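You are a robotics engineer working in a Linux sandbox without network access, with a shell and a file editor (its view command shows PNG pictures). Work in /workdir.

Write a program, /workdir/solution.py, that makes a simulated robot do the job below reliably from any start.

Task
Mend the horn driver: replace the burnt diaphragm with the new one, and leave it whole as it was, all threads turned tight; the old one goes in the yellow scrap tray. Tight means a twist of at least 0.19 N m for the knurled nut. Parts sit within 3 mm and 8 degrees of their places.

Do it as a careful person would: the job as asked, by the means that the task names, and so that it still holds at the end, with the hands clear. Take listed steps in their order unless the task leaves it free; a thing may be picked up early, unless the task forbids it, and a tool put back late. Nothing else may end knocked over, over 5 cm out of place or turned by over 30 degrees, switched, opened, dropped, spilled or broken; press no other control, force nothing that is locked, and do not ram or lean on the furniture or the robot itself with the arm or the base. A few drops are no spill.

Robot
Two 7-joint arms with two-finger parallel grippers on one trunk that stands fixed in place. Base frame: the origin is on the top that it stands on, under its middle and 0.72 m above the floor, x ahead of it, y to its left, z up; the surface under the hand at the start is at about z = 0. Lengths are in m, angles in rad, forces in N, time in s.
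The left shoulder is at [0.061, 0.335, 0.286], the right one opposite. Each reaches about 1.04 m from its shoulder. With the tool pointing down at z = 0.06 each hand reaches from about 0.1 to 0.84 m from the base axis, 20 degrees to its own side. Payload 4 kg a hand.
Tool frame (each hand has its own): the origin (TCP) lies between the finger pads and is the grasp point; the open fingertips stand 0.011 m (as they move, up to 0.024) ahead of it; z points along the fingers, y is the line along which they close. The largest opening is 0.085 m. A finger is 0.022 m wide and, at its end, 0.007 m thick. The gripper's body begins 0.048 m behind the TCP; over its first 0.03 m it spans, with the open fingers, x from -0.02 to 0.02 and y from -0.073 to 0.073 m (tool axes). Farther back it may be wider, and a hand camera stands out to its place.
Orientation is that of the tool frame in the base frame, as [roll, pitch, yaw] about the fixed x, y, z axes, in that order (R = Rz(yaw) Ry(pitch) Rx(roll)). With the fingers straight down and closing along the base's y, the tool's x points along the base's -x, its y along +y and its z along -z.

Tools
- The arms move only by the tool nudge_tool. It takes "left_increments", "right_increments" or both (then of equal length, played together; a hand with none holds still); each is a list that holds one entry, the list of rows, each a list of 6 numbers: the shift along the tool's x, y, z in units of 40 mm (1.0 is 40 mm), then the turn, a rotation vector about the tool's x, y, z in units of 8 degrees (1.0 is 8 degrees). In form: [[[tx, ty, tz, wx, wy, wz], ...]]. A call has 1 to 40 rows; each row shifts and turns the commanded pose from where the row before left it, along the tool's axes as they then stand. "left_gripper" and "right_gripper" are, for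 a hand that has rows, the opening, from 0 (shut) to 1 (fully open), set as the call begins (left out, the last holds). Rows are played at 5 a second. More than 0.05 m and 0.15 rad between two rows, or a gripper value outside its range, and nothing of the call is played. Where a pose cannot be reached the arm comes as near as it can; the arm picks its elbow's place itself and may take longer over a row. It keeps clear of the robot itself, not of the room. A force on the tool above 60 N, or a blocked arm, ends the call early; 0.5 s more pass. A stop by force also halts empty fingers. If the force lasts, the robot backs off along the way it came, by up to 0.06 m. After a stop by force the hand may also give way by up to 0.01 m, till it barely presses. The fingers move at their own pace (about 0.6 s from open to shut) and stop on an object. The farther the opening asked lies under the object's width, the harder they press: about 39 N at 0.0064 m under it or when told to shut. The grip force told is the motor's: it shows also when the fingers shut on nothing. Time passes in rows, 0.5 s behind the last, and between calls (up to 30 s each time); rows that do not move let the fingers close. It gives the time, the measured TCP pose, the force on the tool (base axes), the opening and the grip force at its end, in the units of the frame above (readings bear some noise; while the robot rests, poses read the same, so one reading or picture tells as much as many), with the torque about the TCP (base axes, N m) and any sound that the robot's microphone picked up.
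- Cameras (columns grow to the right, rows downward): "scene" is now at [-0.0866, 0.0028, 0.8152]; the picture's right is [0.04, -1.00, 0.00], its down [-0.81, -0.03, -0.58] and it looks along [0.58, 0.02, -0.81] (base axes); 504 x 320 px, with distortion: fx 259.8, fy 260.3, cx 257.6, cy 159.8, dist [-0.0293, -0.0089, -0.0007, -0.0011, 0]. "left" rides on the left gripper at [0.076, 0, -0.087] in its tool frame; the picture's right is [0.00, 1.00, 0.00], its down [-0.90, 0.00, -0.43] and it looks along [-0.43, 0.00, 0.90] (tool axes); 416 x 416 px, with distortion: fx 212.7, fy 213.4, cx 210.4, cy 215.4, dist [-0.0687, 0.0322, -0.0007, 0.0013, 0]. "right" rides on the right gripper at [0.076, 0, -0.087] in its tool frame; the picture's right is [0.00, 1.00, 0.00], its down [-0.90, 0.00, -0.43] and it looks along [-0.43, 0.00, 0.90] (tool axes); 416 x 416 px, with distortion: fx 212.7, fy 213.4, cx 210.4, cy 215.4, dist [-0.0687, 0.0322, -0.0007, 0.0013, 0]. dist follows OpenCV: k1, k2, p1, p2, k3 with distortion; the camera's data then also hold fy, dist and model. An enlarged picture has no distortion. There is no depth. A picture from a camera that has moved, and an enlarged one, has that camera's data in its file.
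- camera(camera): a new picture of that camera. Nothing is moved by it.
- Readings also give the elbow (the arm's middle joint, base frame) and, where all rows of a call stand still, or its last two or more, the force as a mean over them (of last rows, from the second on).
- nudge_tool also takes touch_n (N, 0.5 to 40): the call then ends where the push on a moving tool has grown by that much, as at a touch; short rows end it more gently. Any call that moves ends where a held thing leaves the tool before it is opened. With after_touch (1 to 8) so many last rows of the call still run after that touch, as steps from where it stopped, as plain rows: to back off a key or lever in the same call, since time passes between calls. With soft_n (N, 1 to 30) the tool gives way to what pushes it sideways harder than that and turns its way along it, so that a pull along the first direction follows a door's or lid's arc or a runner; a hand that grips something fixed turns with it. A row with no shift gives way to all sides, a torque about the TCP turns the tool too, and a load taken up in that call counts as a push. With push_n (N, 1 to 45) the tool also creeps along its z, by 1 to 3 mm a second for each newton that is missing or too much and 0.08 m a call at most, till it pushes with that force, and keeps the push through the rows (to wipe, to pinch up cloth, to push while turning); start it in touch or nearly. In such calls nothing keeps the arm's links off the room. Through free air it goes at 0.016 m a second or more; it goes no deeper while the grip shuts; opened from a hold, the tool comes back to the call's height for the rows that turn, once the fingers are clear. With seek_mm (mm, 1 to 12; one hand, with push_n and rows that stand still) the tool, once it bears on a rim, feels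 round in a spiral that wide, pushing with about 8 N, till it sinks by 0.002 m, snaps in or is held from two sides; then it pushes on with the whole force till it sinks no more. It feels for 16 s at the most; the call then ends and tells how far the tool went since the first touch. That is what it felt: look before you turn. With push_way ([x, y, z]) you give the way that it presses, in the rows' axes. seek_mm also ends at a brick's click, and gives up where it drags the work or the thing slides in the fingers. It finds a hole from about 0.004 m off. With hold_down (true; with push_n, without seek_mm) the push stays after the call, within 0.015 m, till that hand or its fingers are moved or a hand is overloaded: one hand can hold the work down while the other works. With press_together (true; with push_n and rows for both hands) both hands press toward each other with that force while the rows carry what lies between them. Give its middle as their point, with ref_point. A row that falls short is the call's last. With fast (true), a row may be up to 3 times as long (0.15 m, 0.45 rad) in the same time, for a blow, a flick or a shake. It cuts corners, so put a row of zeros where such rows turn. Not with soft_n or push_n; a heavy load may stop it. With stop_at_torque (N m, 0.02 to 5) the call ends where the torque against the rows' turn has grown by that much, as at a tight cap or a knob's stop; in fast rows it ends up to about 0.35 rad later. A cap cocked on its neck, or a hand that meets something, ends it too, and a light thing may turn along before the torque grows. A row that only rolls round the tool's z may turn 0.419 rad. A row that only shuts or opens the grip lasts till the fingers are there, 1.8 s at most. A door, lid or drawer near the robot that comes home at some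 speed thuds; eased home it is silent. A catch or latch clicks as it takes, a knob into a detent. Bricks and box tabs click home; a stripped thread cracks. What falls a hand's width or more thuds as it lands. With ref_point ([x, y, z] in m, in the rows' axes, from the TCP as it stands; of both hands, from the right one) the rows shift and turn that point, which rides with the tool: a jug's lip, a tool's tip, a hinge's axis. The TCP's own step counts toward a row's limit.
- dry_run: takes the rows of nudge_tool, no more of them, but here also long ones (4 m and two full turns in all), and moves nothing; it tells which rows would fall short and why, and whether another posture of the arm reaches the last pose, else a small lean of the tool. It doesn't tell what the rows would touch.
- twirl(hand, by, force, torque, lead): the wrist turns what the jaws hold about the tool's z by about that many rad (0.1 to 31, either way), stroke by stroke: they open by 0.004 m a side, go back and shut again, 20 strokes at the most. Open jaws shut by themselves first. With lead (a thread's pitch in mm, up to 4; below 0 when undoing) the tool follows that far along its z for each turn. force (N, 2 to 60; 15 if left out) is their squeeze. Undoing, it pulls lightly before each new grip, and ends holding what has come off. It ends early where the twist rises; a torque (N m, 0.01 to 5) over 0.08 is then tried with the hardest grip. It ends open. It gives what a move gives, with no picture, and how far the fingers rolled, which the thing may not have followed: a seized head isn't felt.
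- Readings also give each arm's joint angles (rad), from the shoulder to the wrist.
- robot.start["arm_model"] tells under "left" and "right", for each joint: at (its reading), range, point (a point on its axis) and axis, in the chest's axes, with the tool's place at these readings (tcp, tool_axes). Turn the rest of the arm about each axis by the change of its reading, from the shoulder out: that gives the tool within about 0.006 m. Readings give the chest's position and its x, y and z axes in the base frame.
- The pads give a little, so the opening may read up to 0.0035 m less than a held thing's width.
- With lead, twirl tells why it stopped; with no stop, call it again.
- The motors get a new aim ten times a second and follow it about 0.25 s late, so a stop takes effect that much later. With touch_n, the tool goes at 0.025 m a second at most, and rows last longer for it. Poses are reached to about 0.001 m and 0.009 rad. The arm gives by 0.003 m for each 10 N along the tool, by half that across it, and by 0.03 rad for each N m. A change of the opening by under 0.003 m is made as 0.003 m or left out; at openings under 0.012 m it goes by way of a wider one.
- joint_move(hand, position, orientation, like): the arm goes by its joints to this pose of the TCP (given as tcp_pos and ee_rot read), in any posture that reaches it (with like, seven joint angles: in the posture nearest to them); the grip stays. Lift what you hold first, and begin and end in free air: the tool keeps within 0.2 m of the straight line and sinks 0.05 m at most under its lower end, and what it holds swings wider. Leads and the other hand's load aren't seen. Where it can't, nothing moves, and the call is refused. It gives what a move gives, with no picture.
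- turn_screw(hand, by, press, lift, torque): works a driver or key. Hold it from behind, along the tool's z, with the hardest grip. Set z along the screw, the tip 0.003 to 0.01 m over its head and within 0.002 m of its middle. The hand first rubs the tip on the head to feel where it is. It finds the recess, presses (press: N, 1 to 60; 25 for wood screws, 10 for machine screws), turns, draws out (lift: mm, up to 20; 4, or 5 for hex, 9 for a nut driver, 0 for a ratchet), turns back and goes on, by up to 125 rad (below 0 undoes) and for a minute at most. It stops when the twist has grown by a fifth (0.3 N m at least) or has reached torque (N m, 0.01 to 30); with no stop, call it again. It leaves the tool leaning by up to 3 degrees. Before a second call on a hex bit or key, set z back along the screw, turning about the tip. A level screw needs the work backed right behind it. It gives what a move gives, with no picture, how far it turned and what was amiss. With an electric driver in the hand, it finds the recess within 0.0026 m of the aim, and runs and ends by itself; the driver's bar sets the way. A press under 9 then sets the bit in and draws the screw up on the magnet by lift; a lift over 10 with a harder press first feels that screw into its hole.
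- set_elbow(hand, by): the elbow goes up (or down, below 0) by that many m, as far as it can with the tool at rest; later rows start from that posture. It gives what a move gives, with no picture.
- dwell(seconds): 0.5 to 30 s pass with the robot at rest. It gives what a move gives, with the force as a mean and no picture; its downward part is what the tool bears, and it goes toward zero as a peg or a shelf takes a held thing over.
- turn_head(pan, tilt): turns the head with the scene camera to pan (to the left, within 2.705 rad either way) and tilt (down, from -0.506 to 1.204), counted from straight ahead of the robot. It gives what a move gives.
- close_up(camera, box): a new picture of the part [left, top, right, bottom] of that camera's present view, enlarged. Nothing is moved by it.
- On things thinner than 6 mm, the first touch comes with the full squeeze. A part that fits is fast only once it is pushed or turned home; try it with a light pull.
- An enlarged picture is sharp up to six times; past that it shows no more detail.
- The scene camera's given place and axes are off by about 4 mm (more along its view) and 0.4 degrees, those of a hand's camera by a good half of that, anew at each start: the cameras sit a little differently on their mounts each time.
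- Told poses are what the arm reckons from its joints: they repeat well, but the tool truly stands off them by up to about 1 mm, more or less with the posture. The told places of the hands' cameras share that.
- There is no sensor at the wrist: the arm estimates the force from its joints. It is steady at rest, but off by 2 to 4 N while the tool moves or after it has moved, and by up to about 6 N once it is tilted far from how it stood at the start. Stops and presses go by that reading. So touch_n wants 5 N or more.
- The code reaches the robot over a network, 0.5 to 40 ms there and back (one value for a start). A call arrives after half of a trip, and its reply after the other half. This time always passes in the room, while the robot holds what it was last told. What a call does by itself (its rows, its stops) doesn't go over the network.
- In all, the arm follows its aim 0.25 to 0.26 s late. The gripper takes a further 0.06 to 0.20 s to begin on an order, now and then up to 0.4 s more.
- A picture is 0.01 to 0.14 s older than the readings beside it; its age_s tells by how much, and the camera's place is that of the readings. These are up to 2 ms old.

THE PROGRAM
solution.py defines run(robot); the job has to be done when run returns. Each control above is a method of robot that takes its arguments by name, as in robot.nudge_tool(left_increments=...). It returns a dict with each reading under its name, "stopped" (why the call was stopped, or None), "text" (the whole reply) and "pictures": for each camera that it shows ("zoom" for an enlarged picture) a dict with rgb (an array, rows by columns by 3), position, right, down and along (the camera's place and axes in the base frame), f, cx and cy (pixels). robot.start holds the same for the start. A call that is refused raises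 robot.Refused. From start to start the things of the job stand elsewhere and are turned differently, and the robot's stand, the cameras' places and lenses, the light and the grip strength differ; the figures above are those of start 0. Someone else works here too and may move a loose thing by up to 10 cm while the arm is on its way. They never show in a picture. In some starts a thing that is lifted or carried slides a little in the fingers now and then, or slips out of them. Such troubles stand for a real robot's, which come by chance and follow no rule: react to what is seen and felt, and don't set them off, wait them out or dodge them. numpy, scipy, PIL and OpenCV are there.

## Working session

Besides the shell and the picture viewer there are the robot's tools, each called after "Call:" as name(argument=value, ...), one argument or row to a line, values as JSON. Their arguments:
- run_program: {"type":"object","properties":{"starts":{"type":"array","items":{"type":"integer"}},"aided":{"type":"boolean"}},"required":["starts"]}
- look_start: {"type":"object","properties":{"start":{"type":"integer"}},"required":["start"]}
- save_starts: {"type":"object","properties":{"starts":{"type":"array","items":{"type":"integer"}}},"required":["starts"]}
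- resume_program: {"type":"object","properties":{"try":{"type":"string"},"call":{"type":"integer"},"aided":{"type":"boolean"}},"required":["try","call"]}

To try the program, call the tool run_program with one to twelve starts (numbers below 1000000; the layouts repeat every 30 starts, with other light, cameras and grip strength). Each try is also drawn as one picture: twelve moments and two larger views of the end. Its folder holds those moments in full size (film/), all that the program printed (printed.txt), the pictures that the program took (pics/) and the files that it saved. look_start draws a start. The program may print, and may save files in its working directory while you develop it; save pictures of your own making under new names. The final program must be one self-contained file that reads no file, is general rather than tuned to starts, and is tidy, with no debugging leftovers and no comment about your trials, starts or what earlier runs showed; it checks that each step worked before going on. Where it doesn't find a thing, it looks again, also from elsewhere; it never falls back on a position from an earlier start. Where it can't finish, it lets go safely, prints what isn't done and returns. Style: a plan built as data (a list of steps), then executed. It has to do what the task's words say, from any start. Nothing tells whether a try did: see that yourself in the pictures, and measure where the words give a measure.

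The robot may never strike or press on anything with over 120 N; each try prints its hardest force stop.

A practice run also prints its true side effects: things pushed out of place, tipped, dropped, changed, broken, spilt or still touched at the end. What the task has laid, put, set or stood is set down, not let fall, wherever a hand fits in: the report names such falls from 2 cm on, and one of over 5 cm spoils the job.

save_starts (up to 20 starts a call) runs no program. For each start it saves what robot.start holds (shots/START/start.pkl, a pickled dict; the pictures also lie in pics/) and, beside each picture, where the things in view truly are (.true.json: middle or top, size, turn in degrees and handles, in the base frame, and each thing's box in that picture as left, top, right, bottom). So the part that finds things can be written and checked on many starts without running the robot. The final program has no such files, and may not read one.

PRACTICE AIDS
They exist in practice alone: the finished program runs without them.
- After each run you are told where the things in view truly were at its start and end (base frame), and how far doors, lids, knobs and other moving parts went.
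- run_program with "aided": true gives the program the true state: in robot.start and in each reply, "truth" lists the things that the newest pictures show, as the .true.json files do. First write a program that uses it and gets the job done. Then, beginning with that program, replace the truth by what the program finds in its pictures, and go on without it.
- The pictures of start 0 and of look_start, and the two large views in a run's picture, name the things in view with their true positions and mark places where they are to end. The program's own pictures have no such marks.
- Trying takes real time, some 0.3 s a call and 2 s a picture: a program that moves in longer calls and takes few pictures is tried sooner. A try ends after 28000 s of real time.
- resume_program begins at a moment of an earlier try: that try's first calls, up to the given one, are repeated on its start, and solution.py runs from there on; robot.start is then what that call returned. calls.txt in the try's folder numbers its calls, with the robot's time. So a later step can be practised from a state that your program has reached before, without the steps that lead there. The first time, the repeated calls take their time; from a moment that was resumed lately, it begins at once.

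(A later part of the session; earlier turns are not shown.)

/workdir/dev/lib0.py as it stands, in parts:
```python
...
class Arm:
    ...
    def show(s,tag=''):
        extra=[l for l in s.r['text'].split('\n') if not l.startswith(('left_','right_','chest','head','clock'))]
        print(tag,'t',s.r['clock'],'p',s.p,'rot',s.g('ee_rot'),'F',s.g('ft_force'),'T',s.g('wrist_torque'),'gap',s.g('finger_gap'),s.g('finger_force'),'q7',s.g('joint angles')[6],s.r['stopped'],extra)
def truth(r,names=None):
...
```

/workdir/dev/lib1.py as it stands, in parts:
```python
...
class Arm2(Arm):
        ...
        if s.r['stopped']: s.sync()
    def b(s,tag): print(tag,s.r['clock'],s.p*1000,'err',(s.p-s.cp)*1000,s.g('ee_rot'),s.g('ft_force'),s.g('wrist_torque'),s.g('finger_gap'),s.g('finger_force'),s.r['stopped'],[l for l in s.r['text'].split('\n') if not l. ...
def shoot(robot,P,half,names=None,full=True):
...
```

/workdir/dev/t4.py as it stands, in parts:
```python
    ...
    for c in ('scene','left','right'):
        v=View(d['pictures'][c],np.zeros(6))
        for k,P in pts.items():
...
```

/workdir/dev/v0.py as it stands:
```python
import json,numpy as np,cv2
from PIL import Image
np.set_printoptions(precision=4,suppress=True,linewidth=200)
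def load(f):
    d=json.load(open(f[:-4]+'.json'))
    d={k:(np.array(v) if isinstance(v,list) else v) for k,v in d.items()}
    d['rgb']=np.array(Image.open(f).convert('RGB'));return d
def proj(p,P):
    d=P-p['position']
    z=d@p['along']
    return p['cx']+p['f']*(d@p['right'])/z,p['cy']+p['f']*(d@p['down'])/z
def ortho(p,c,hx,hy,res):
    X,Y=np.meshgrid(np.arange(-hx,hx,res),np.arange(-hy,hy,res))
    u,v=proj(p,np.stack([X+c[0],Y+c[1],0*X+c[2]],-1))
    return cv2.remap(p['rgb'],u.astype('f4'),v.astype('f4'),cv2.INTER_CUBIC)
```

View /workdir/pics/a.png

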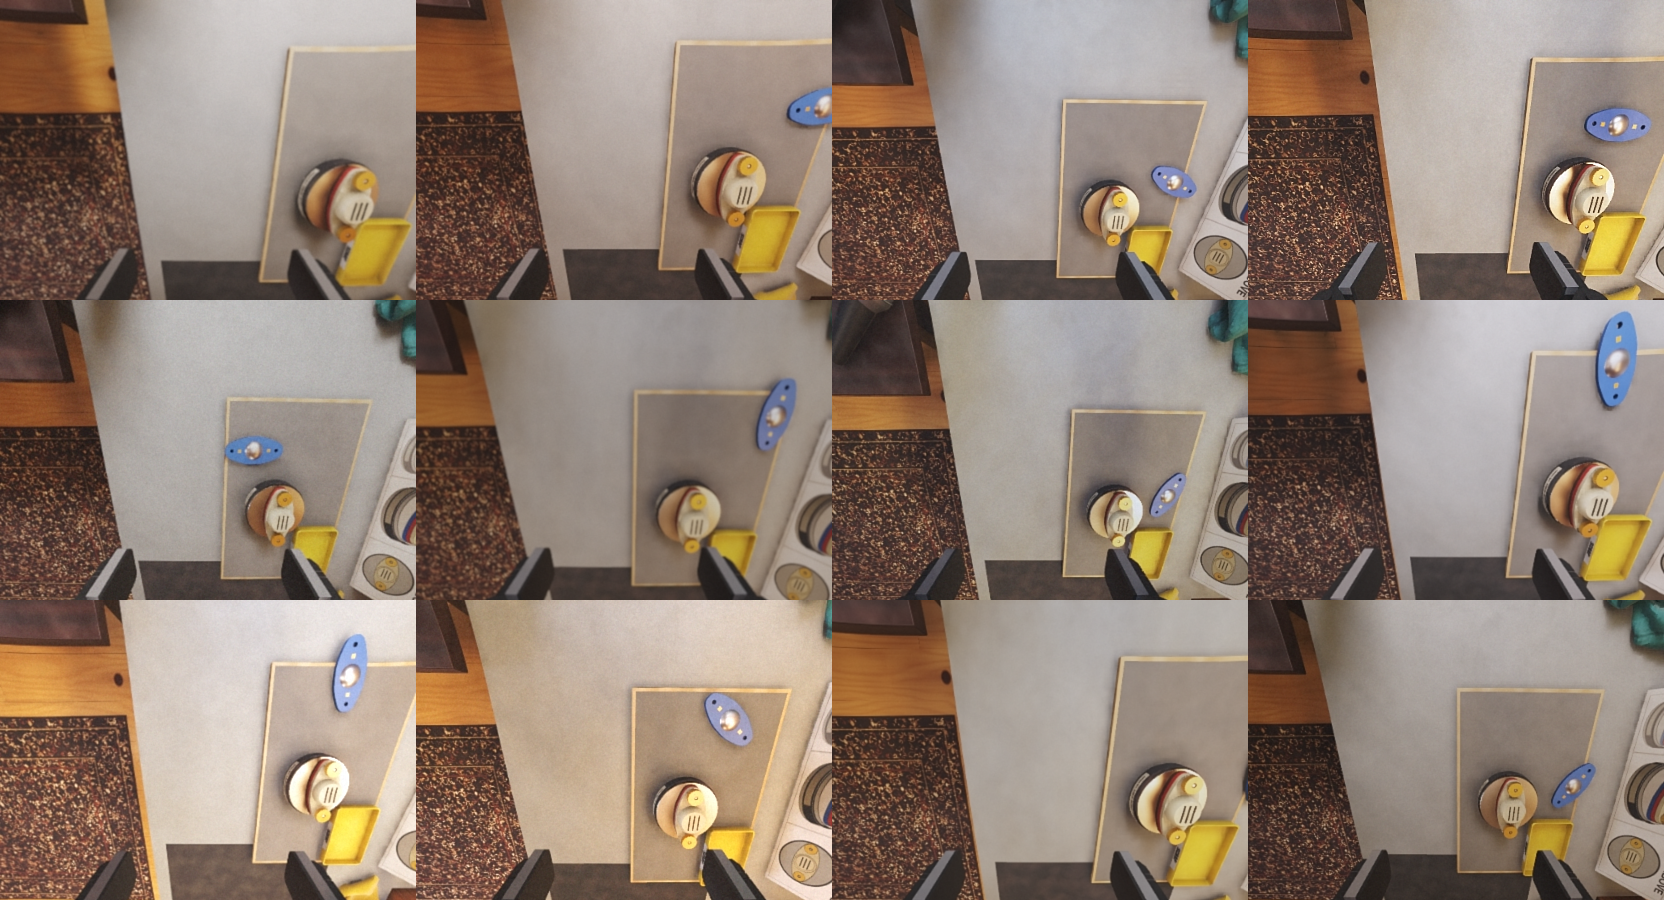

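```bash
cd /workdir/dev; cat > p1.py <<'E'
"""Mend the horn driver: take it apart, scrap the burnt diaphragm, rebuild it with the new one.

One hand does the work. Its camera is calibrated on the driver's nuts; after that each part is
measured where it lies, again in the fingers, and once more where it has been put.
Lengths are in metres. A part's frame lies in the middle of its top face, with x along its length.
"""
import cv2
import numpy as np
from scipy.ndimage import gaussian_filter1d
from scipy.spatial.transform import Rotation

MM = 1e-3
UP = np.array([0.0, 0.0, 1.0])

# The driver's dimensions. Heights count from the top of the tightened nuts.
STUD_OFFSET = 43 * MM
STUD_TIP = -1 * MM
MAT = -78 * MM
BOARD_THICKNESS = 12 * MM
MAGNET_RADIUS = 61 * MM
TRAY_DEPTH = 20 * MM
PITCH = 1 * MM
THREAD_LENGTH = 6 * MM

# Heights of the TCP, counted in the same way.
OVERVIEW = 0.24
CARRY = 0.045
INSPECT = 0.028

SHOULDER = np.array([0.061, 0.335])
FULL_GAP = 85 * MM
SQUEEZE = 8 * MM            # how far under a part's width the fingers are told to close
HALF_STROKE = 0.59          # rad; any farther and a finger meets the cover's boss
ATTEMPTS = 5
GOOD_FIT = 0.55             # share of a contour that has to lie on edges of the picture

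# How far a fit may stray from its guess: shift along, then turn about, x, y and z.
FREE = (0.02, 0.02, 0.01, 0.2, 0.2, 0.3)
LEVEL = (0.02, 0.02, 0.01, 1e-6, 1e-6, 0.3)


class Trouble(Exception):
    """A step did not work out; it may be tried again."""


# ---------------------------------------------------------------- geometry

def turn(vector):
    return Rotation.from_rotvec(vector).as_matrix()


def turn_vector(matrix):
    return Rotation.from_matrix(matrix).as_rotvec()


def wrap(angle):
    return (angle + np.pi) % (2 * np.pi) - np.pi


class Pose:
    """A frame: its origin, and its axes as the columns of a matrix."""

    def __init__(self, at, axes=np.eye(3)):
        self.at, self.axes = np.array(at, float), np.array(axes, float)

    def __call__(self, points):
        return np.asarray(points) @ self.axes.T + self.at

    def __matmul__(self, other):
        return Pose(self(other.at), self.axes @ other.axes)

    def inverse(self):
        return Pose(-self.at @ self.axes, self.axes.T)

    def nudged(self, change):
        return Pose(self.at + change[:3], turn(change[3:6]) @ self.axes)

    def change_to(self, other):
        return np.r_[other.at - self.at, turn_vector(other.axes @ self.axes.T)]

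    def raised(self, by):
        return Pose(self.at + UP * by, self.axes)

    def at_height(self, z):
        return self.raised(z - self.at[2])

    def spun(self, angle):
        return Pose(self.at, turn(UP * angle) @ self.axes)

    def levelled(self):
        return Pose(self.at).spun(self.yaw)

    def apart(self, other):
        return np.linalg.norm((other.at - self.at)[:2])

    @property
    def yaw(self):
        return np.arctan2(self.axes[1, 0], self.axes[0, 0])

    @property
    def tilt(self):
        return np.arccos(min(1.0, abs(self.axes[2, 2])))


def pointing_down(height, along=0.0):
    """The tool over a frame's origin, fingers towards it, camera on the side of its x."""
    return Pose((along, 0, height), np.diag([1.0, -1.0, -1.0]))


def outside(corners, point):
    """Distance of a point from a polygon, seen from above; below zero inside it."""
    return -cv2.pointPolygonTest(np.float32(corners[:, :2]), (float(point[0]), float(point[1])), True)


# ---------------------------------------------------------------- shapes
# A contour has one row for each point: its place, then the direction that leads off the face.

def ring(radius, at=(0, 0, 0), count=32, hole=False):
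    angle = np.arange(count) * 2 * np.pi / count
    way = np.column_stack([np.cos(angle), np.sin(angle), np.zeros(count)])
    return np.hstack([way * radius + at, -way if hole else way])


def polygon(corners, z=0.0):
    rows = []
    for a, b in zip(corners, np.roll(corners, -1, 0)):
        length = np.linalg.norm(b - a)
        count = max(1, round(length / (2 * MM)))
        way = np.array([b[1] - a[1], a[0] - b[0], 0]) / length
        rows += [np.r_[a + (b - a) * (i + 0.5) / count, z, way] for i in range(count)]
    return np.array(rows)


def oblong(half_x, half_y, at=(0, 0, 0)):
    corners = np.array([[1, 1], [-1, 1], [-1, -1], [1, -1]]) * [half_x, half_y]
    return polygon(corners + at[:2], at[2])


def at_studs(contour):
    return np.vstack([contour + [side * STUD_OFFSET, 0, 0, 0, 0, 0] for side in (-1, 1)])


def flange():
    quarter = MM * np.array([(55.6, 0), (55.3, 4.6), (53.6, 8.9), (49.6, 12.9), (41.6, 17.05),
                             (31.3, 20.95), (22.2, 23.7), (14.1, 25.25), (7.3, 25.7), (0, 25.8)])
    half = np.vstack([quarter, (quarter * [-1, 1])[-2:0:-1]])
    return polygon(np.vstack([half, -half]))


class Shape:
    """A kind of part: its rim, the other edges of its face, its thickness and its colour.

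    The colour is a range of log(red / green) and a range of log(green / blue).
    """

    def __init__(self, rim, details, thickness, redness, yellowness, is_round=False):
        self.rim, self.contour = rim, np.vstack([rim, *details])
        self.thickness, self.is_round = thickness, is_round
        self.colour = np.array([redness, yellowness])
        self.radius = np.linalg.norm(rim[:, :2], axis=1).max()
        self.width = np.ptp(rim[:, 1])

    def band(self, offset):
        return self.rim[:, :3] + self.rim[:, 3:] * offset

    def tint(self, rgb):
        """How well colours agree with this shape's, from 0 to 1."""
        ratios = -np.diff(np.log(rgb + 4.0), axis=-1)
        beyond = np.maximum(self.colour[:, 0] - ratios, ratios - self.colour[:, 1]).max(-1)
        return np.clip(1 - beyond / 0.12, 0, 1)


HOLES = at_studs(ring(3.55 * MM, hole=True))
BORE = ring(3.33 * MM, hole=True)
NUT_RIM = ring(12.95 * MM, count=48)
STUD_TIPS = at_studs(ring(2.03 * MM, (0, 0, STUD_TIP)))
GRILLE = [oblong(14 * MM, 1 * MM, (0, y * MM, 5 * MM)) for y in (-8, 0, 8)]

NUT = Shape(NUT_RIM, [BORE], 14 * MM, (-0.1, 0.7), (0.45, 2.5), is_round=True)
COVER = Shape(flange(), [HOLES], 8 * MM, (-0.05, 0.32), (0.05, 0.8))
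SPACER = Shape(flange(), [HOLES, ring(19.1 * MM, hole=True)], 8 * MM, (0.7, 2.5), (-0.3, 0.45))
BURNT = Shape(flange(), [HOLES], 8 * MM, (0.38, 1.0), (-0.1, 0.55))
NEW = Shape(flange(), [HOLES], 8 * MM, (-1.2, 0.0), (-1.2, -0.2))
TRAY = Shape(oblong(74.5 * MM, 47 * MM), [], 24 * MM, (0.0, 0.5), (0.7, 3.0))
DRIVER = Shape(at_studs(NUT_RIM), [at_studs(BORE), ring(20 * MM, (0, 0, 4 * MM)), *GRILLE],
               -MAT, (-0.1, 0.7), (0.45, 2.5))


# ---------------------------------------------------------------- vision

class View:
    """A picture with its camera. The mount is the camera's shift and turn from its told place."""

    def __init__(self, picture, mount):
        self.rgb = np.asarray(picture["rgb"], np.float32)
        axes = np.column_stack([picture[key] for key in ("right", "down", "along")])
        self.told = Pose(picture["position"], turn(turn_vector(axes)))
        self.focal = np.array([picture["f"], picture.get("fy", picture["f"])])
        self.middle = np.array([picture["cx"], picture["cy"]])
        self.size = np.array(self.rgb.shape[1::-1])
        self.dist = picture.get("dist")
        self.remount(mount)

    def remount(self, mount):
        self.pose = self.told @ Pose(mount[:3], turn(mount[3:]))

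    def project(self, points):
        local = (np.asarray(points) - self.pose.at) @ self.pose.axes
        flat = local[..., :2] / np.maximum(local[..., 2:], MM)
        if self.dist is not None:
            k1, k2, p1, p2, k3 = self.dist
            x, y = np.moveaxis(np.clip(flat, -1.3, 1.3), -1, 0)
            r2 = x * x + y * y
            radial = 1 + r2 * (k1 + r2 * (k2 + r2 * k3))
            flat = np.stack([x * radial + 2 * p1 * x * y + p2 * (r2 + 2 * x * x),
                             y * radial + 2 * p2 * x * y + p1 * (r2 + 2 * y * y)], -1)
        return flat * self.focal + self.middle

    def shows(self, pixels):
        return np.all((pixels >= 1) & (pixels <= self.size - 2), axis=-1)

    def colours(self, pixels):
        return cv2.remap(self.rgb, np.float32(pixels), None, cv2.INTER_LINEAR,
                         borderMode=cv2.BORDER_REPLICATE)

    def flattened(self, frame, half, cell):
        """The picture redrawn on a frame's plane: colours, what is in view, and the grid."""
        count = int(half / cell)
        x, y = np.meshgrid(*[np.arange(-count, count + 1) * cell] * 2)
        grid = np.dstack([x, y, np.zeros_like(x)])
        pixels = self.project(frame(grid))
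        return self.colours(pixels), self.shows(pixels), grid


class Edges:
    """For each point of a contour, the first clear edge met on the way out from the face."""

    def __init__(self, view, pose, contour, reach):
        points, ways = pose(contour[:, :3]), contour[:, 3:] @ pose.axes.T
        pixels = view.project(points)
        along = view.project(points + np.cross(pose.axes[:, 2], ways) * MM) - pixels
        along /= np.linalg.norm(along, axis=1, keepdims=True) + 1e-9
        normal = along[:, ::-1] * [1, -1]
        outward = np.sum((view.project(points + ways * MM) - pixels) * normal, 1)
        normal *= np.sign(outward)[:, None]
        self.scale = float(np.median(np.abs(outward))) / MM
        self.span = float(np.clip(reach * self.scale, 2.0, 80.0))

        steps = np.arange(-self.span - 2, self.span + 2.01, 0.5)
        line = pixels[:, None] + normal[:, None] * steps[None, :, None]
        profile = np.mean([view.colours(line + along[:, None] * side)
                           for side in (-1.5, -0.5, 0.5, 1.5)], axis=0)
        slope = 2 * np.linalg.norm(gaussian_filter1d(profile, 1.6, axis=1, order=1), axis=2)
        inner = slope[:, 1:-1] * (np.abs(steps[1:-1]) <= self.span)
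        peaks = (inner >= slope[:, :-2]) & (inner > slope[:, 2:])
        peaks &= inner > np.maximum(0.3 * inner.max(1, keepdims=True), 4.0)
        first = peaks.argmax(1) + 1
        a, b, c = (slope[np.arange(len(first)), first + k] for k in (-1, 0, 1))
        offset = steps[first] + 0.25 * (a - c) / np.minimum(a - 2 * b + c, -1e-6)

        shown = view.shows(pixels)
        found = peaks.any(1) & shown
        self.view, self.shown = view, shown.sum()
        self.points, self.normal = contour[found, :3], normal[found]
        self.pixels = (pixels + normal * offset[:, None])[found]

    def misses(self, pose):
        return np.sum((self.view.project(pose(self.points)) - self.pixels) * self.normal, 1)


def solve(misses, start, spread, width):
    """Least squares that discounts misses over the width and keeps the unknowns near zero."""
    x, spread = np.array(start, float), np.asarray(spread)
    for _ in range(4):
        now = misses(x)
        slopes = np.column_stack([(misses(x + 1e-5 * way) - now) / 1e-5 for way in np.eye(len(x))])
        weight = 1 / (1 + (now / width) ** 2) ** 2
        normal = slopes.T @ (slopes * weight[:, None]) + np.diag(spread ** -2.0)
        x -= np.linalg.solve(normal, slopes.T @ (weight * now) + x / spread ** 2)
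    return x


def fit(view, contour, guess, spread, reaches=(5, 3, 2, 1, 0.6, 0.35)):
    """Draw a contour onto a picture's edges, looking ever fewer mm around it.

    Gives the pose and the share of the contour that lies on edges.
    """
    change = np.zeros(6)
    for reach in reaches:
        edges = Edges(view, guess.nudged(change), contour, reach * MM)
        change = solve(lambda x: edges.misses(guess.nudged(x)), change, spread, 0.6 * edges.span)
    pose = guess.nudged(change)
    hits = np.sum(np.abs(edges.misses(pose)) < max(0.9, 0.3 * MM * edges.scale))
    return pose, hits / max(edges.shown, 0.7 * len(contour))


def edge_field(rgb):
    """Edge directions as doubled angles, of length near 1 where the edge is clear."""
    smooth = cv2.GaussianBlur(rgb, (0, 0), 0.8)
    gy, gx = np.gradient(smooth, axis=(0, 1))
    xx, yy, xy = (cv2.GaussianBlur(product.sum(2), (0, 0), 1.0)
                  for product in (gx * gx, gy * gy, gx * gy))
    return np.dstack([xx - yy, 2 * xy]) / (xx + yy + 30.0)[..., None]


def candidates(view, shape, frame, radius, swing=np.pi / 2, count=2):
    """The likeliest poses of a shape on a frame's plane, within a radius of its origin."""
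    cell = 1.5 * MM
    margin = int((shape.radius + 6 * MM) / cell) + 1
    rgb, shown, grid = view.flattened(frame, radius + (margin + 1) * cell, cell)
    field = np.float32(np.dstack([edge_field(rgb), shape.tint(rgb)]) * shown[..., None])
    sight = frame.inverse()(view.pose.at)
    points = shape.contour[:, :3] - shape.contour[:, 2:3] * sight / sight[2]
    ways = np.arctan2(shape.contour[:, 4], shape.contour[:, 3])
    angles = [0.0] if shape.is_round else np.linspace(-swing, swing, 2 * int(swing / 0.085) + 1)
    scores = []
    for angle in angles:
        template = np.zeros((2 * margin + 1, 2 * margin + 1, 3), np.float32)
        for where, layer, value in ((points, 0, 0.65 * np.cos(2 * (ways + angle))),
                                    (points, 1, 0.65 * np.sin(2 * (ways + angle))),
                                    (shape.band(-4 * MM), 2, 0.35), (shape.band(5 * MM), 2, -0.2)):
            x, y, _ = np.rint(where @ turn(UP * angle).T / cell).astype(int).T + margin
            np.add.at(template[..., layer], (y, x), value / len(where))
        scores.append(cv2.matchTemplate(field, template, cv2.TM_CCORR))
    best, which = np.max(scores, 0), np.argmax(scores, 0)
    poses = []
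    for _ in range(count):
        _, score, _, (x, y) = cv2.minMaxLoc(best)
        if score > 0.2:
            poses.append(frame @ Pose(grid[y + margin, x + margin]).spun(angles[which[y, x]]))
        cv2.circle(best, (x, y), 12, 0.0, -1)
    return poses


def measure(view, shape, guess, radius, swing=np.pi / 2, spread=FREE):
    """The pose of a shape that lies near the guess, level or leaning; None if it isn't there."""
    leans = [(0, 0, 0)]
    if spread is FREE:
        leans += [(0, 0.4, 0), (0, -0.4, 0), (0.4, 0, 0), (-0.4, 0, 0)]
    best, best_share = None, GOOD_FIT
    for lean in leans:
        for start in candidates(view, shape, guess @ Pose((0, 0, 0), turn(lean)), radius, swing):
            pose, share = fit(view, shape.contour, start, spread)
            face = view.colours(view.project(pose(shape.band(-4 * MM)))[None])
            if share > best_share and shape.tint(face).mean() > 0.4:
                best, best_share = pose, share
            if best_share > 0.72:
                return best
    return best


class Eye:
    """One of the robot's cameras, on the head or on a hand."""

    def __init__(self, robot, name, hand=None):
        self.robot, self.name, self.hand = robot, name, hand
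        self.mount = np.zeros(6)
        self.finder = self.whole()
        self.offset = hand.pose.inverse() @ self.finder.told if hand else None

    def whole(self):
        return View(self.robot.camera(camera=self.name)["pictures"][self.name], self.mount)

    def close_up(self, frame, radius):
        """An enlarged picture of a disc around a frame's origin."""
        finder = self.finder
        if self.hand:
            finder.told = self.hand.pose @ self.offset
            finder.remount(self.mount)
        pixels = np.clip(finder.project(frame(ring(radius)[:, :3])), 0, finder.size)
        low, high = pixels.min(0), pixels.max(0)
        half = finder.size / 2 * np.clip(np.max((high - low) / finder.size), 1 / 6, 0.95)
        middle = np.clip((low + high) / 2, half, finder.size - half)
        box = [int(round(value)) for value in np.r_[middle - half, middle + half]]
        return View(self.robot.close_up(camera=self.name, box=box)["pictures"]["zoom"], self.mount)


class Mat:
    """The board's mat as seen from above: its outline and how much bare room each point has."""

    CELL = 2 * MM

    def __init__(self, view, frame, taken):
        rgb, shown, self.grid = view.flattened(frame, 0.26, self.CELL)
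        shade = cv2.GaussianBlur(np.log(rgb + 10.0), (0, 0), 1.0)
        slope = np.hypot(*np.gradient(shade, axis=(0, 1))).max(2)
        distance = np.linalg.norm(self.grid, axis=2) - MAGNET_RADIUS
        collar = (distance > 12 * MM) & (distance < 30 * MM) & shown
        off = shade - np.median(shade[collar], axis=0)
        bare = (shown & (slope < 0.035) & (distance > 12 * MM)
                & (np.ptp(off, axis=2) < 0.22) & (np.abs(off.mean(2)) < 0.6))
        bare = cv2.morphologyEx(np.uint8(bare), cv2.MORPH_OPEN, np.ones((5, 5), np.uint8))
        labels = cv2.connectedComponents(bare, connectivity=4)[1]
        near = np.flatnonzero(np.bincount(labels[collar]) > 0.08 * collar.sum())
        bare = np.uint8(np.isin(labels, near[near > 0]))
        if not bare.any():
            raise Trouble("no bare mat is seen around the driver")
        x, y = cv2.convexHull(cv2.findNonZero(bare))[:, 0].T
        self.frame, self.outline = frame, frame(self.grid[y, x])
        for corners in taken:
            cv2.fillConvexPoly(bare, self.cells(frame.inverse()(corners), len(bare)), 0)
        self.bare = bare

    def cells(self, points, size):
        return np.int32(np.rint(points[:, :2] / self.CELL) + size // 2)

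    def reserve(self, shape):
        """Set aside a spot with room for a part and the fingers; gives the part's pose there."""
        room = cv2.distanceTransform(self.bare, cv2.DIST_L2, 5) * self.CELL
        fingers = oblong(14 * MM, shape.width / 2 + 14 * MM)[:, :3]
        options = []
        for angle in np.arange(4) * np.pi / 4:
            footprint = np.zeros((61, 61), np.uint8)
            for corners in (shape.band(0), fingers):
                cv2.fillConvexPoly(footprint, self.cells(corners @ turn(UP * angle).T, 61), 1)
            spare = cv2.erode(room, footprint)
            merit = np.minimum(spare, 18 * MM) - 0.02 * np.linalg.norm(self.grid, axis=2)
            _, best, _, (x, y) = cv2.minMaxLoc(np.where(spare > 0, merit, -1.0))
            options.append((best - 2 * MM * np.sin(angle), Pose(self.grid[y, x]).spun(angle)))
        best, spot = max(options, key=lambda option: option[0])
        if best < -0.5:
            raise Trouble("there is no room on the mat")
        for corners in (shape.band(0), fingers):
            cv2.fillConvexPoly(self.bare, self.cells(spot(corners), len(self.bare)), 0)
        return (self.frame @ spot).raised(shape.thickness)


# ---------------------------------------------------------------- motion

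def fingertips(gap):
    """How far the fingertips stand ahead of the TCP at an opening."""
    return MM * np.interp(gap / MM, (0, 26, 40, 52, 64, 85), (24.2, 24, 22.6, 20.5, 17.9, 11))


class Hand:
    """One arm. Rows count from the commanded pose, which the aim keeps track of."""

    def __init__(self, robot, side):
        self.robot, self.side = robot, side
        self.sign = 1 if side == "left" else -1
        self.read(robot.start)
        self.aim = self.pose

    def read(self, reply):
        def reading(name):
            return np.array(reply[f"{self.side}_{name}"], float)
        axes = Rotation.from_euler("xyz", reading("ee_rot")).as_matrix()
        self.pose = Pose(reading("tcp_pos"), axes)
        self.gap = float(reading("finger_gap"))
        self.force, self.torque = reading("ft_force"), reading("wrist_torque")
        self.wrist = -self.sign * reading("joint angles")[6]

    def bearing(self, pose):
        x, y = pose.at[:2] - SHOULDER * [1, self.sign]
        return np.arctan2(y, x)

    def wrist_at(self, pose):
        """About where the last joint stands at a pose; it can't pass half a turn."""
        return wrap(pose.yaw - self.bearing(pose))

    def play(self, rows, gap=None, **stops):
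        """Play rows of metres and radians. Tells whether all of them ran."""
        units = np.repeat([40 * MM, np.radians(8)], 3)
        for first in range(0, len(rows), 40):
            order = {f"{self.side}_increments": [np.round(rows[first:first + 40] / units, 6).tolist()]}
            if gap is not None:
                order[f"{self.side}_gripper"] = min(1.0, float(gap / FULL_GAP))
            reply = self.robot.nudge_tool(**order, **stops)
            self.read(reply)
            if reply["stopped"]:
                return False
        return True

    def move(self, *targets, gap=None, pace=35 * MM, rate=0.14, rest=0, trust=0.35, **stops):
        """Set the fingers, then go straight from target to target. Tells whether it got there.

        The trust is how far the aim is drawn to the measured pose afterwards; 0 suits contact.
        """
        rows = [] if gap is None else [np.zeros(6)]
        here = self.aim
        wrist = self.wrist + wrap(self.wrist_at(here) - self.wrist)
        for target in targets:
            start = here
            spin = self.wrist_at(target) + self.bearing(target) - wrist - self.bearing(start)
            if abs(wrap(spin)) < 0.2 and abs(wrist) > 2.8 and abs(self.wrist_at(target)) > 2.8:
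                spin = wrap(spin)
            wrist += spin - self.bearing(target) + self.bearing(start)
            change = start.spun(spin).change_to(target)
            count = int(np.ceil(max(np.linalg.norm(change[:3]) / pace,
                                    (abs(spin) + np.linalg.norm(change[3:])) / rate, 1)))
            for share in np.arange(1, count + 1) / count:
                there = start.spun(spin * share).nudged(change * share)
                step, here = here.inverse() @ there, there
                rows.append(np.r_[step.at, turn_vector(step.axes)])
        if rate > 0.15:
            stops["fast"] = True
        arrived = self.play(np.array(rows + [np.zeros(6)] * rest), gap, **stops)
        slip = here.change_to(self.pose)
        astray = np.linalg.norm(slip[:3]) > 5 * MM or np.linalg.norm(slip[3:]) > 0.08
        self.aim = here.nudged(slip * trust) if arrived else self.pose
        return arrived and not astray

    def grip(self, gap):
        self.play(np.zeros((1, 6)), gap)

    def settle_at(self, target, tolerance=0.4 * MM):
        """Go to a pose in free air and trim until the tool stands there closely."""
        for _ in range(5):
            self.move(target, pace=10 * MM, trust=0.6)
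            off = self.pose.change_to(target)
            if np.hypot(*off[:2]) + 0.5 * STUD_OFFSET * abs(off[5]) < tolerance:
                break

    def feel(self, target, force=7.0, pace=4 * MM):
        """Go towards a pose until something is touched. Gives the distance that was left."""
        way = target.at - self.aim.at
        way /= np.linalg.norm(way) + 1e-9
        arrived = self.move(target, pace=pace, trust=0.0, touch_n=force)
        left = float((target.at - self.pose.at) @ way)
        if not arrived:
            self.aim = Pose(target.at - way * left, target.axes)
        return left
E
cat > t5.py <<'E'
import pickle,json,time
from p1 import *
from v0 import load,Image
Pose.__repr__=lambda s:'(%.2f %.2f %.2f yaw %.2f tilt %.2f %.2f)'%(*(s.at*1000),np.degrees(s.yaw),*np.degrees(s.axes[:2,2]))
for s in range(30):
    d=pickle.load(open(f'../shots/{s}/start.pkl','rb'))
    t=time.time()
    print(s,[candidates(View(d['pictures'][c],np.zeros(6)),DRIVER,Pose((0.45,0,0.09)),0.35,count=1) for c in ('scene','right')],round(time.time()-t,1))
m=np.load('mount0.npy');R='../runs/007_start0/pics/'
for f,sh,c in [('152',NUT,(.515,.05,.124)),('238',NUT,(.461,.05,.122)),('160',NUT,(.515,.05,.026)),('246',NUT,(.461,.05,.026)),('300',SPACER,(0.376,-0.124,0.020)),('273',COVER,(0.657,-0.121,0.02)),('327',BURNT,(0.641,0.037,0.024)),('327',TRAY,(0.641,0.037,0.036)),('318r',TRAY,(0.641,0.037,0.036)),('260',COVER,(.517,-.071,.101)),('287',SPACER,(.517,-.07,.102)),('314',BURNT,(.515,-.07,.103)),('293',SPACER,(.376,-.125,.111)),('265',COVER,(.656,-.121,.110)),('319',BURNT,(.64,.037,.110)),('250',COVER,(.516,-.07,.076)),('277',SPACER,(.516,-.07,.068)),('304',BURNT,(.515,-.07,.06))]:
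    v=View(load(R+(f+'_zoom.png' if len(f)==3 else f[:3]+'_right.png')),m)
    p=measure(v,sh,Pose(np.array(c)+[.005,.004,.003]),0.02)
    print(f,p,p and fit(v,sh.contour,p,FREE,(.35,))[1])
E
python3 t5.py
```

```text
0 [[(516.00 -72.00 90.00 yaw 0.00 tilt 0.00 0.00)], [(505.50 -76.50 90.00 yaw 0.00 tilt 0.00 0.00)]] 5.9
1 [[(508.50 -70.50 90.00 yaw 0.00 tilt 0.00 0.00)], [(513.00 -67.50 90.00 yaw 0.00 tilt 0.00 0.00)]] 5.8
2 [[(519.00 -63.00 90.00 yaw 0.00 tilt 0.00 0.00)], [(514.50 -75.00 90.00 yaw 0.00 tilt 0.00 0.00)]] 5.5
3 [[(502.50 -66.00 90.00 yaw 0.00 tilt 0.00 0.00)], [(514.50 -69.00 90.00 yaw 0.00 tilt 0.00 0.00)]] 6.0
4 [[(541.50 -48.00 90.00 yaw 75.00 tilt 0.00 0.00)], [(466.50 -255.00 90.00 yaw 30.00 tilt 0.00 0.00)]] 6.1
5 [[(511.50 -69.00 90.00 yaw 0.00 tilt 0.00 0.00)], [(508.50 -76.50 90.00 yaw 0.00 tilt 0.00 0.00)]] 5.7
6 [[(519.00 -63.00 90.00 yaw 0.00 tilt 0.00 0.00)], [(516.00 -73.50 90.00 yaw 0.00 tilt 0.00 0.00)]] 6.0
7 [[(519.00 -66.00 90.00 yaw 0.00 tilt 0.00 0.00)], [(513.00 -72.00 90.00 yaw 0.00 tilt 0.00 0.00)]] 6.0
8 [[(517.50 -72.00 90.00 yaw 0.00 tilt 0.00 0.00)], [(510.00 -84.00 90.00 yaw 0.00 tilt 0.00 0.00)]] 5.4
9 [[(504.00 -79.50 90.00 yaw 0.00 tilt 0.00 0.00)], [(513.00 -69.00 90.00 yaw 0.00 tilt 0.00 0.00)]] 6.1
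10 [[(519.00 -70.50 90.00 yaw 0.00 tilt 0.00 0.00)], [(514.50 -73.50 90.00 yaw 5.00 tilt 0.00 0.00)]] 3.7
11 [[(537.00 36.00 90.00 yaw 70.00 tilt 0.00 0.00)], [(229.50 -16.50 90.00 yaw 90.00 tilt 0.00 0.00)]] 4.4
12 [[(511.50 -69.00 90.00 yaw 0.00 tilt 0.00 0.00)], [(514.50 -69.00 90.00 yaw 0.00 tilt 0.00 0.00)]] 4.5
13 [[(229.50 -15.00 90.00 yaw 90.00 tilt 0.00 0.00)], [(231.00 -15.00 90.00 yaw 90.00 tilt 0.00 0.00)]] 5.9
14 [[(514.50 -73.50 90.00 yaw 0.00 tilt 0.00 0.00)], [(516.00 -76.50 90.00 yaw 5.00 tilt 0.00 0.00)]] 6.1
15 [[(226.50 -18.00 90.00 yaw 90.00 tilt 0.00 0.00)], [(540.00 7.50 90.00 yaw 75.00 tilt 0.00 0.00)]] 5.4
16 [[(513.00 -69.00 90.00 yaw 0.00 tilt 0.00 0.00)], [(516.00 -67.50 90.00 yaw 0.00 tilt 0.00 0.00)]] 6.0
17 [[(513.00 -70.50 90.00 yaw 0.00 tilt 0.00 0.00)], [(514.50 -73.50 90.00 yaw 0.00 tilt 0.00 0.00)]] 5.6
18 [[(508.50 -69.00 90.00 yaw 0.00 tilt 0.00 0.00)], [(510.00 -70.50 90.00 yaw 0.00 tilt 0.00 0.00)]] 4.4
19 [[(523.50 -75.00 90.00 yaw 0.00 tilt 0.00 0.00)], [(514.50 -70.50 90.00 yaw 0.00 tilt 0.00 0.00)]] 4.5
20 [[(519.00 -69.00 90.00 yaw 0.00 tilt 0.00 0.00)], [(514.50 -72.00 90.00 yaw 0.00 tilt 0.00 0.00)]] 4.5
21 [[(528.00 -73.50 90.00 yaw 0.00 tilt 0.00 0.00)], [(516.00 -70.50 90.00 yaw 0.00 tilt 0.00 0.00)]] 5.9
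22 [[(519.00 -70.50 90.00 yaw 0.00 tilt 0.00 0.00)], [(511.50 -72.00 90.00 yaw 0.00 tilt 0.00 0.00)]] 4.9
23 [[(510.00 -69.00 90.00 yaw 0.00 tilt 0.00 0.00)], [(517.50 -67.50 90.00 yaw 0.00 tilt 0.00 0.00)]] 4.0
24 [[(225.00 -16.50 90.00 yaw 90.00 tilt 0.00 0.00)], [(231.00 -19.50 90.00 yaw 90.00 tilt 0.00 0.00)]] 4.2
25 [[(228.00 -15.00 90.00 yaw 90.00 tilt 0.00 0.00)], [(540.00 -4.50 90.00 yaw 85.00 tilt 0.00 0.00)]] 5.2
26 [[(520.50 -73.50 90.00 yaw 0.00 tilt 0.00 0.00)], [(514.50 -72.00 90.00 yaw 0.00 tilt 0.00 0.00)]] 5.5
27 [[(513.00 -70.50 90.00 yaw 0.00 tilt 0.00 0.00)], [(513.00 -78.00 90.00 yaw 0.00 tilt 0.00 0.00)]] 4.5
28 [[(519.00 -73.50 90.00 yaw 0.00 tilt 0.00 0.00)], [(511.50 -72.00 90.00 yaw 0.00 tilt 0.00 0.00)]] 3.9
29 [[(235.50 -12.00 90.00 yaw 90.00 tilt 0.00 0.00)], [(535.50 0.00 90.00 yaw 75.00 tilt 0.00 0.00)]] 4.9
152 (515.26 50.55 125.18 yaw 0.05 tilt 0.38 -0.24) 0.9
238 (461.28 50.28 123.02 yaw 0.13 tilt 0.43 -0.26) 0.875
160 (515.12 50.88 27.00 yaw -0.01 tilt -0.30 0.18) 0.9875
246 (460.97 50.63 27.18 yaw 0.01 tilt -0.24 -0.41) 0.9875
300 (376.45 -124.12 21.14 yaw 0.22 tilt -0.48 -0.56) 0.9956896551724138
273 (657.32 -120.58 21.32 yaw 0.30 tilt -0.82 -0.37) 0.985
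327 (641.27 37.98 24.43 yaw 0.67 tilt 0.02 -0.21) 0.905
327 (639.96 36.54 32.84 yaw 0.16 tilt -0.06 0.12) 0.9567567567567568
318r (636.21 38.54 28.20 yaw 0.16 tilt 1.39 0.17) 0.7396694214876033
260 (517.50 -70.69 101.96 yaw 0.27 tilt -0.30 -0.36) 0.8247422680412371
287 (517.00 -69.54 103.22 yaw 0.27 tilt -0.44 -0.26) 0.881578947368421
314 (515.66 -69.88 103.71 yaw 0.50 tilt -0.39 -0.08) 0.86
293 (376.45 -124.08 111.59 yaw 0.30 tilt -0.00 -0.38) 0.8484848484848485
265 (656.93 -121.23 110.69 yaw 0.31 tilt -0.44 -0.18) 0.8247422680412371
319 (640.96 37.13 111.20 yaw 0.43 tilt -0.61 0.21) 0.84
250 (516.46 -69.83 77.30 yaw 0.41 tilt -0.84 -0.21) 0.87
277 (516.59 -70.00 68.98 yaw 0.32 tilt -0.41 -0.23) 0.9310344827586207
304 (515.99 -69.64 60.95 yaw 0.46 tilt 0.03 -1.63) 0.78
```

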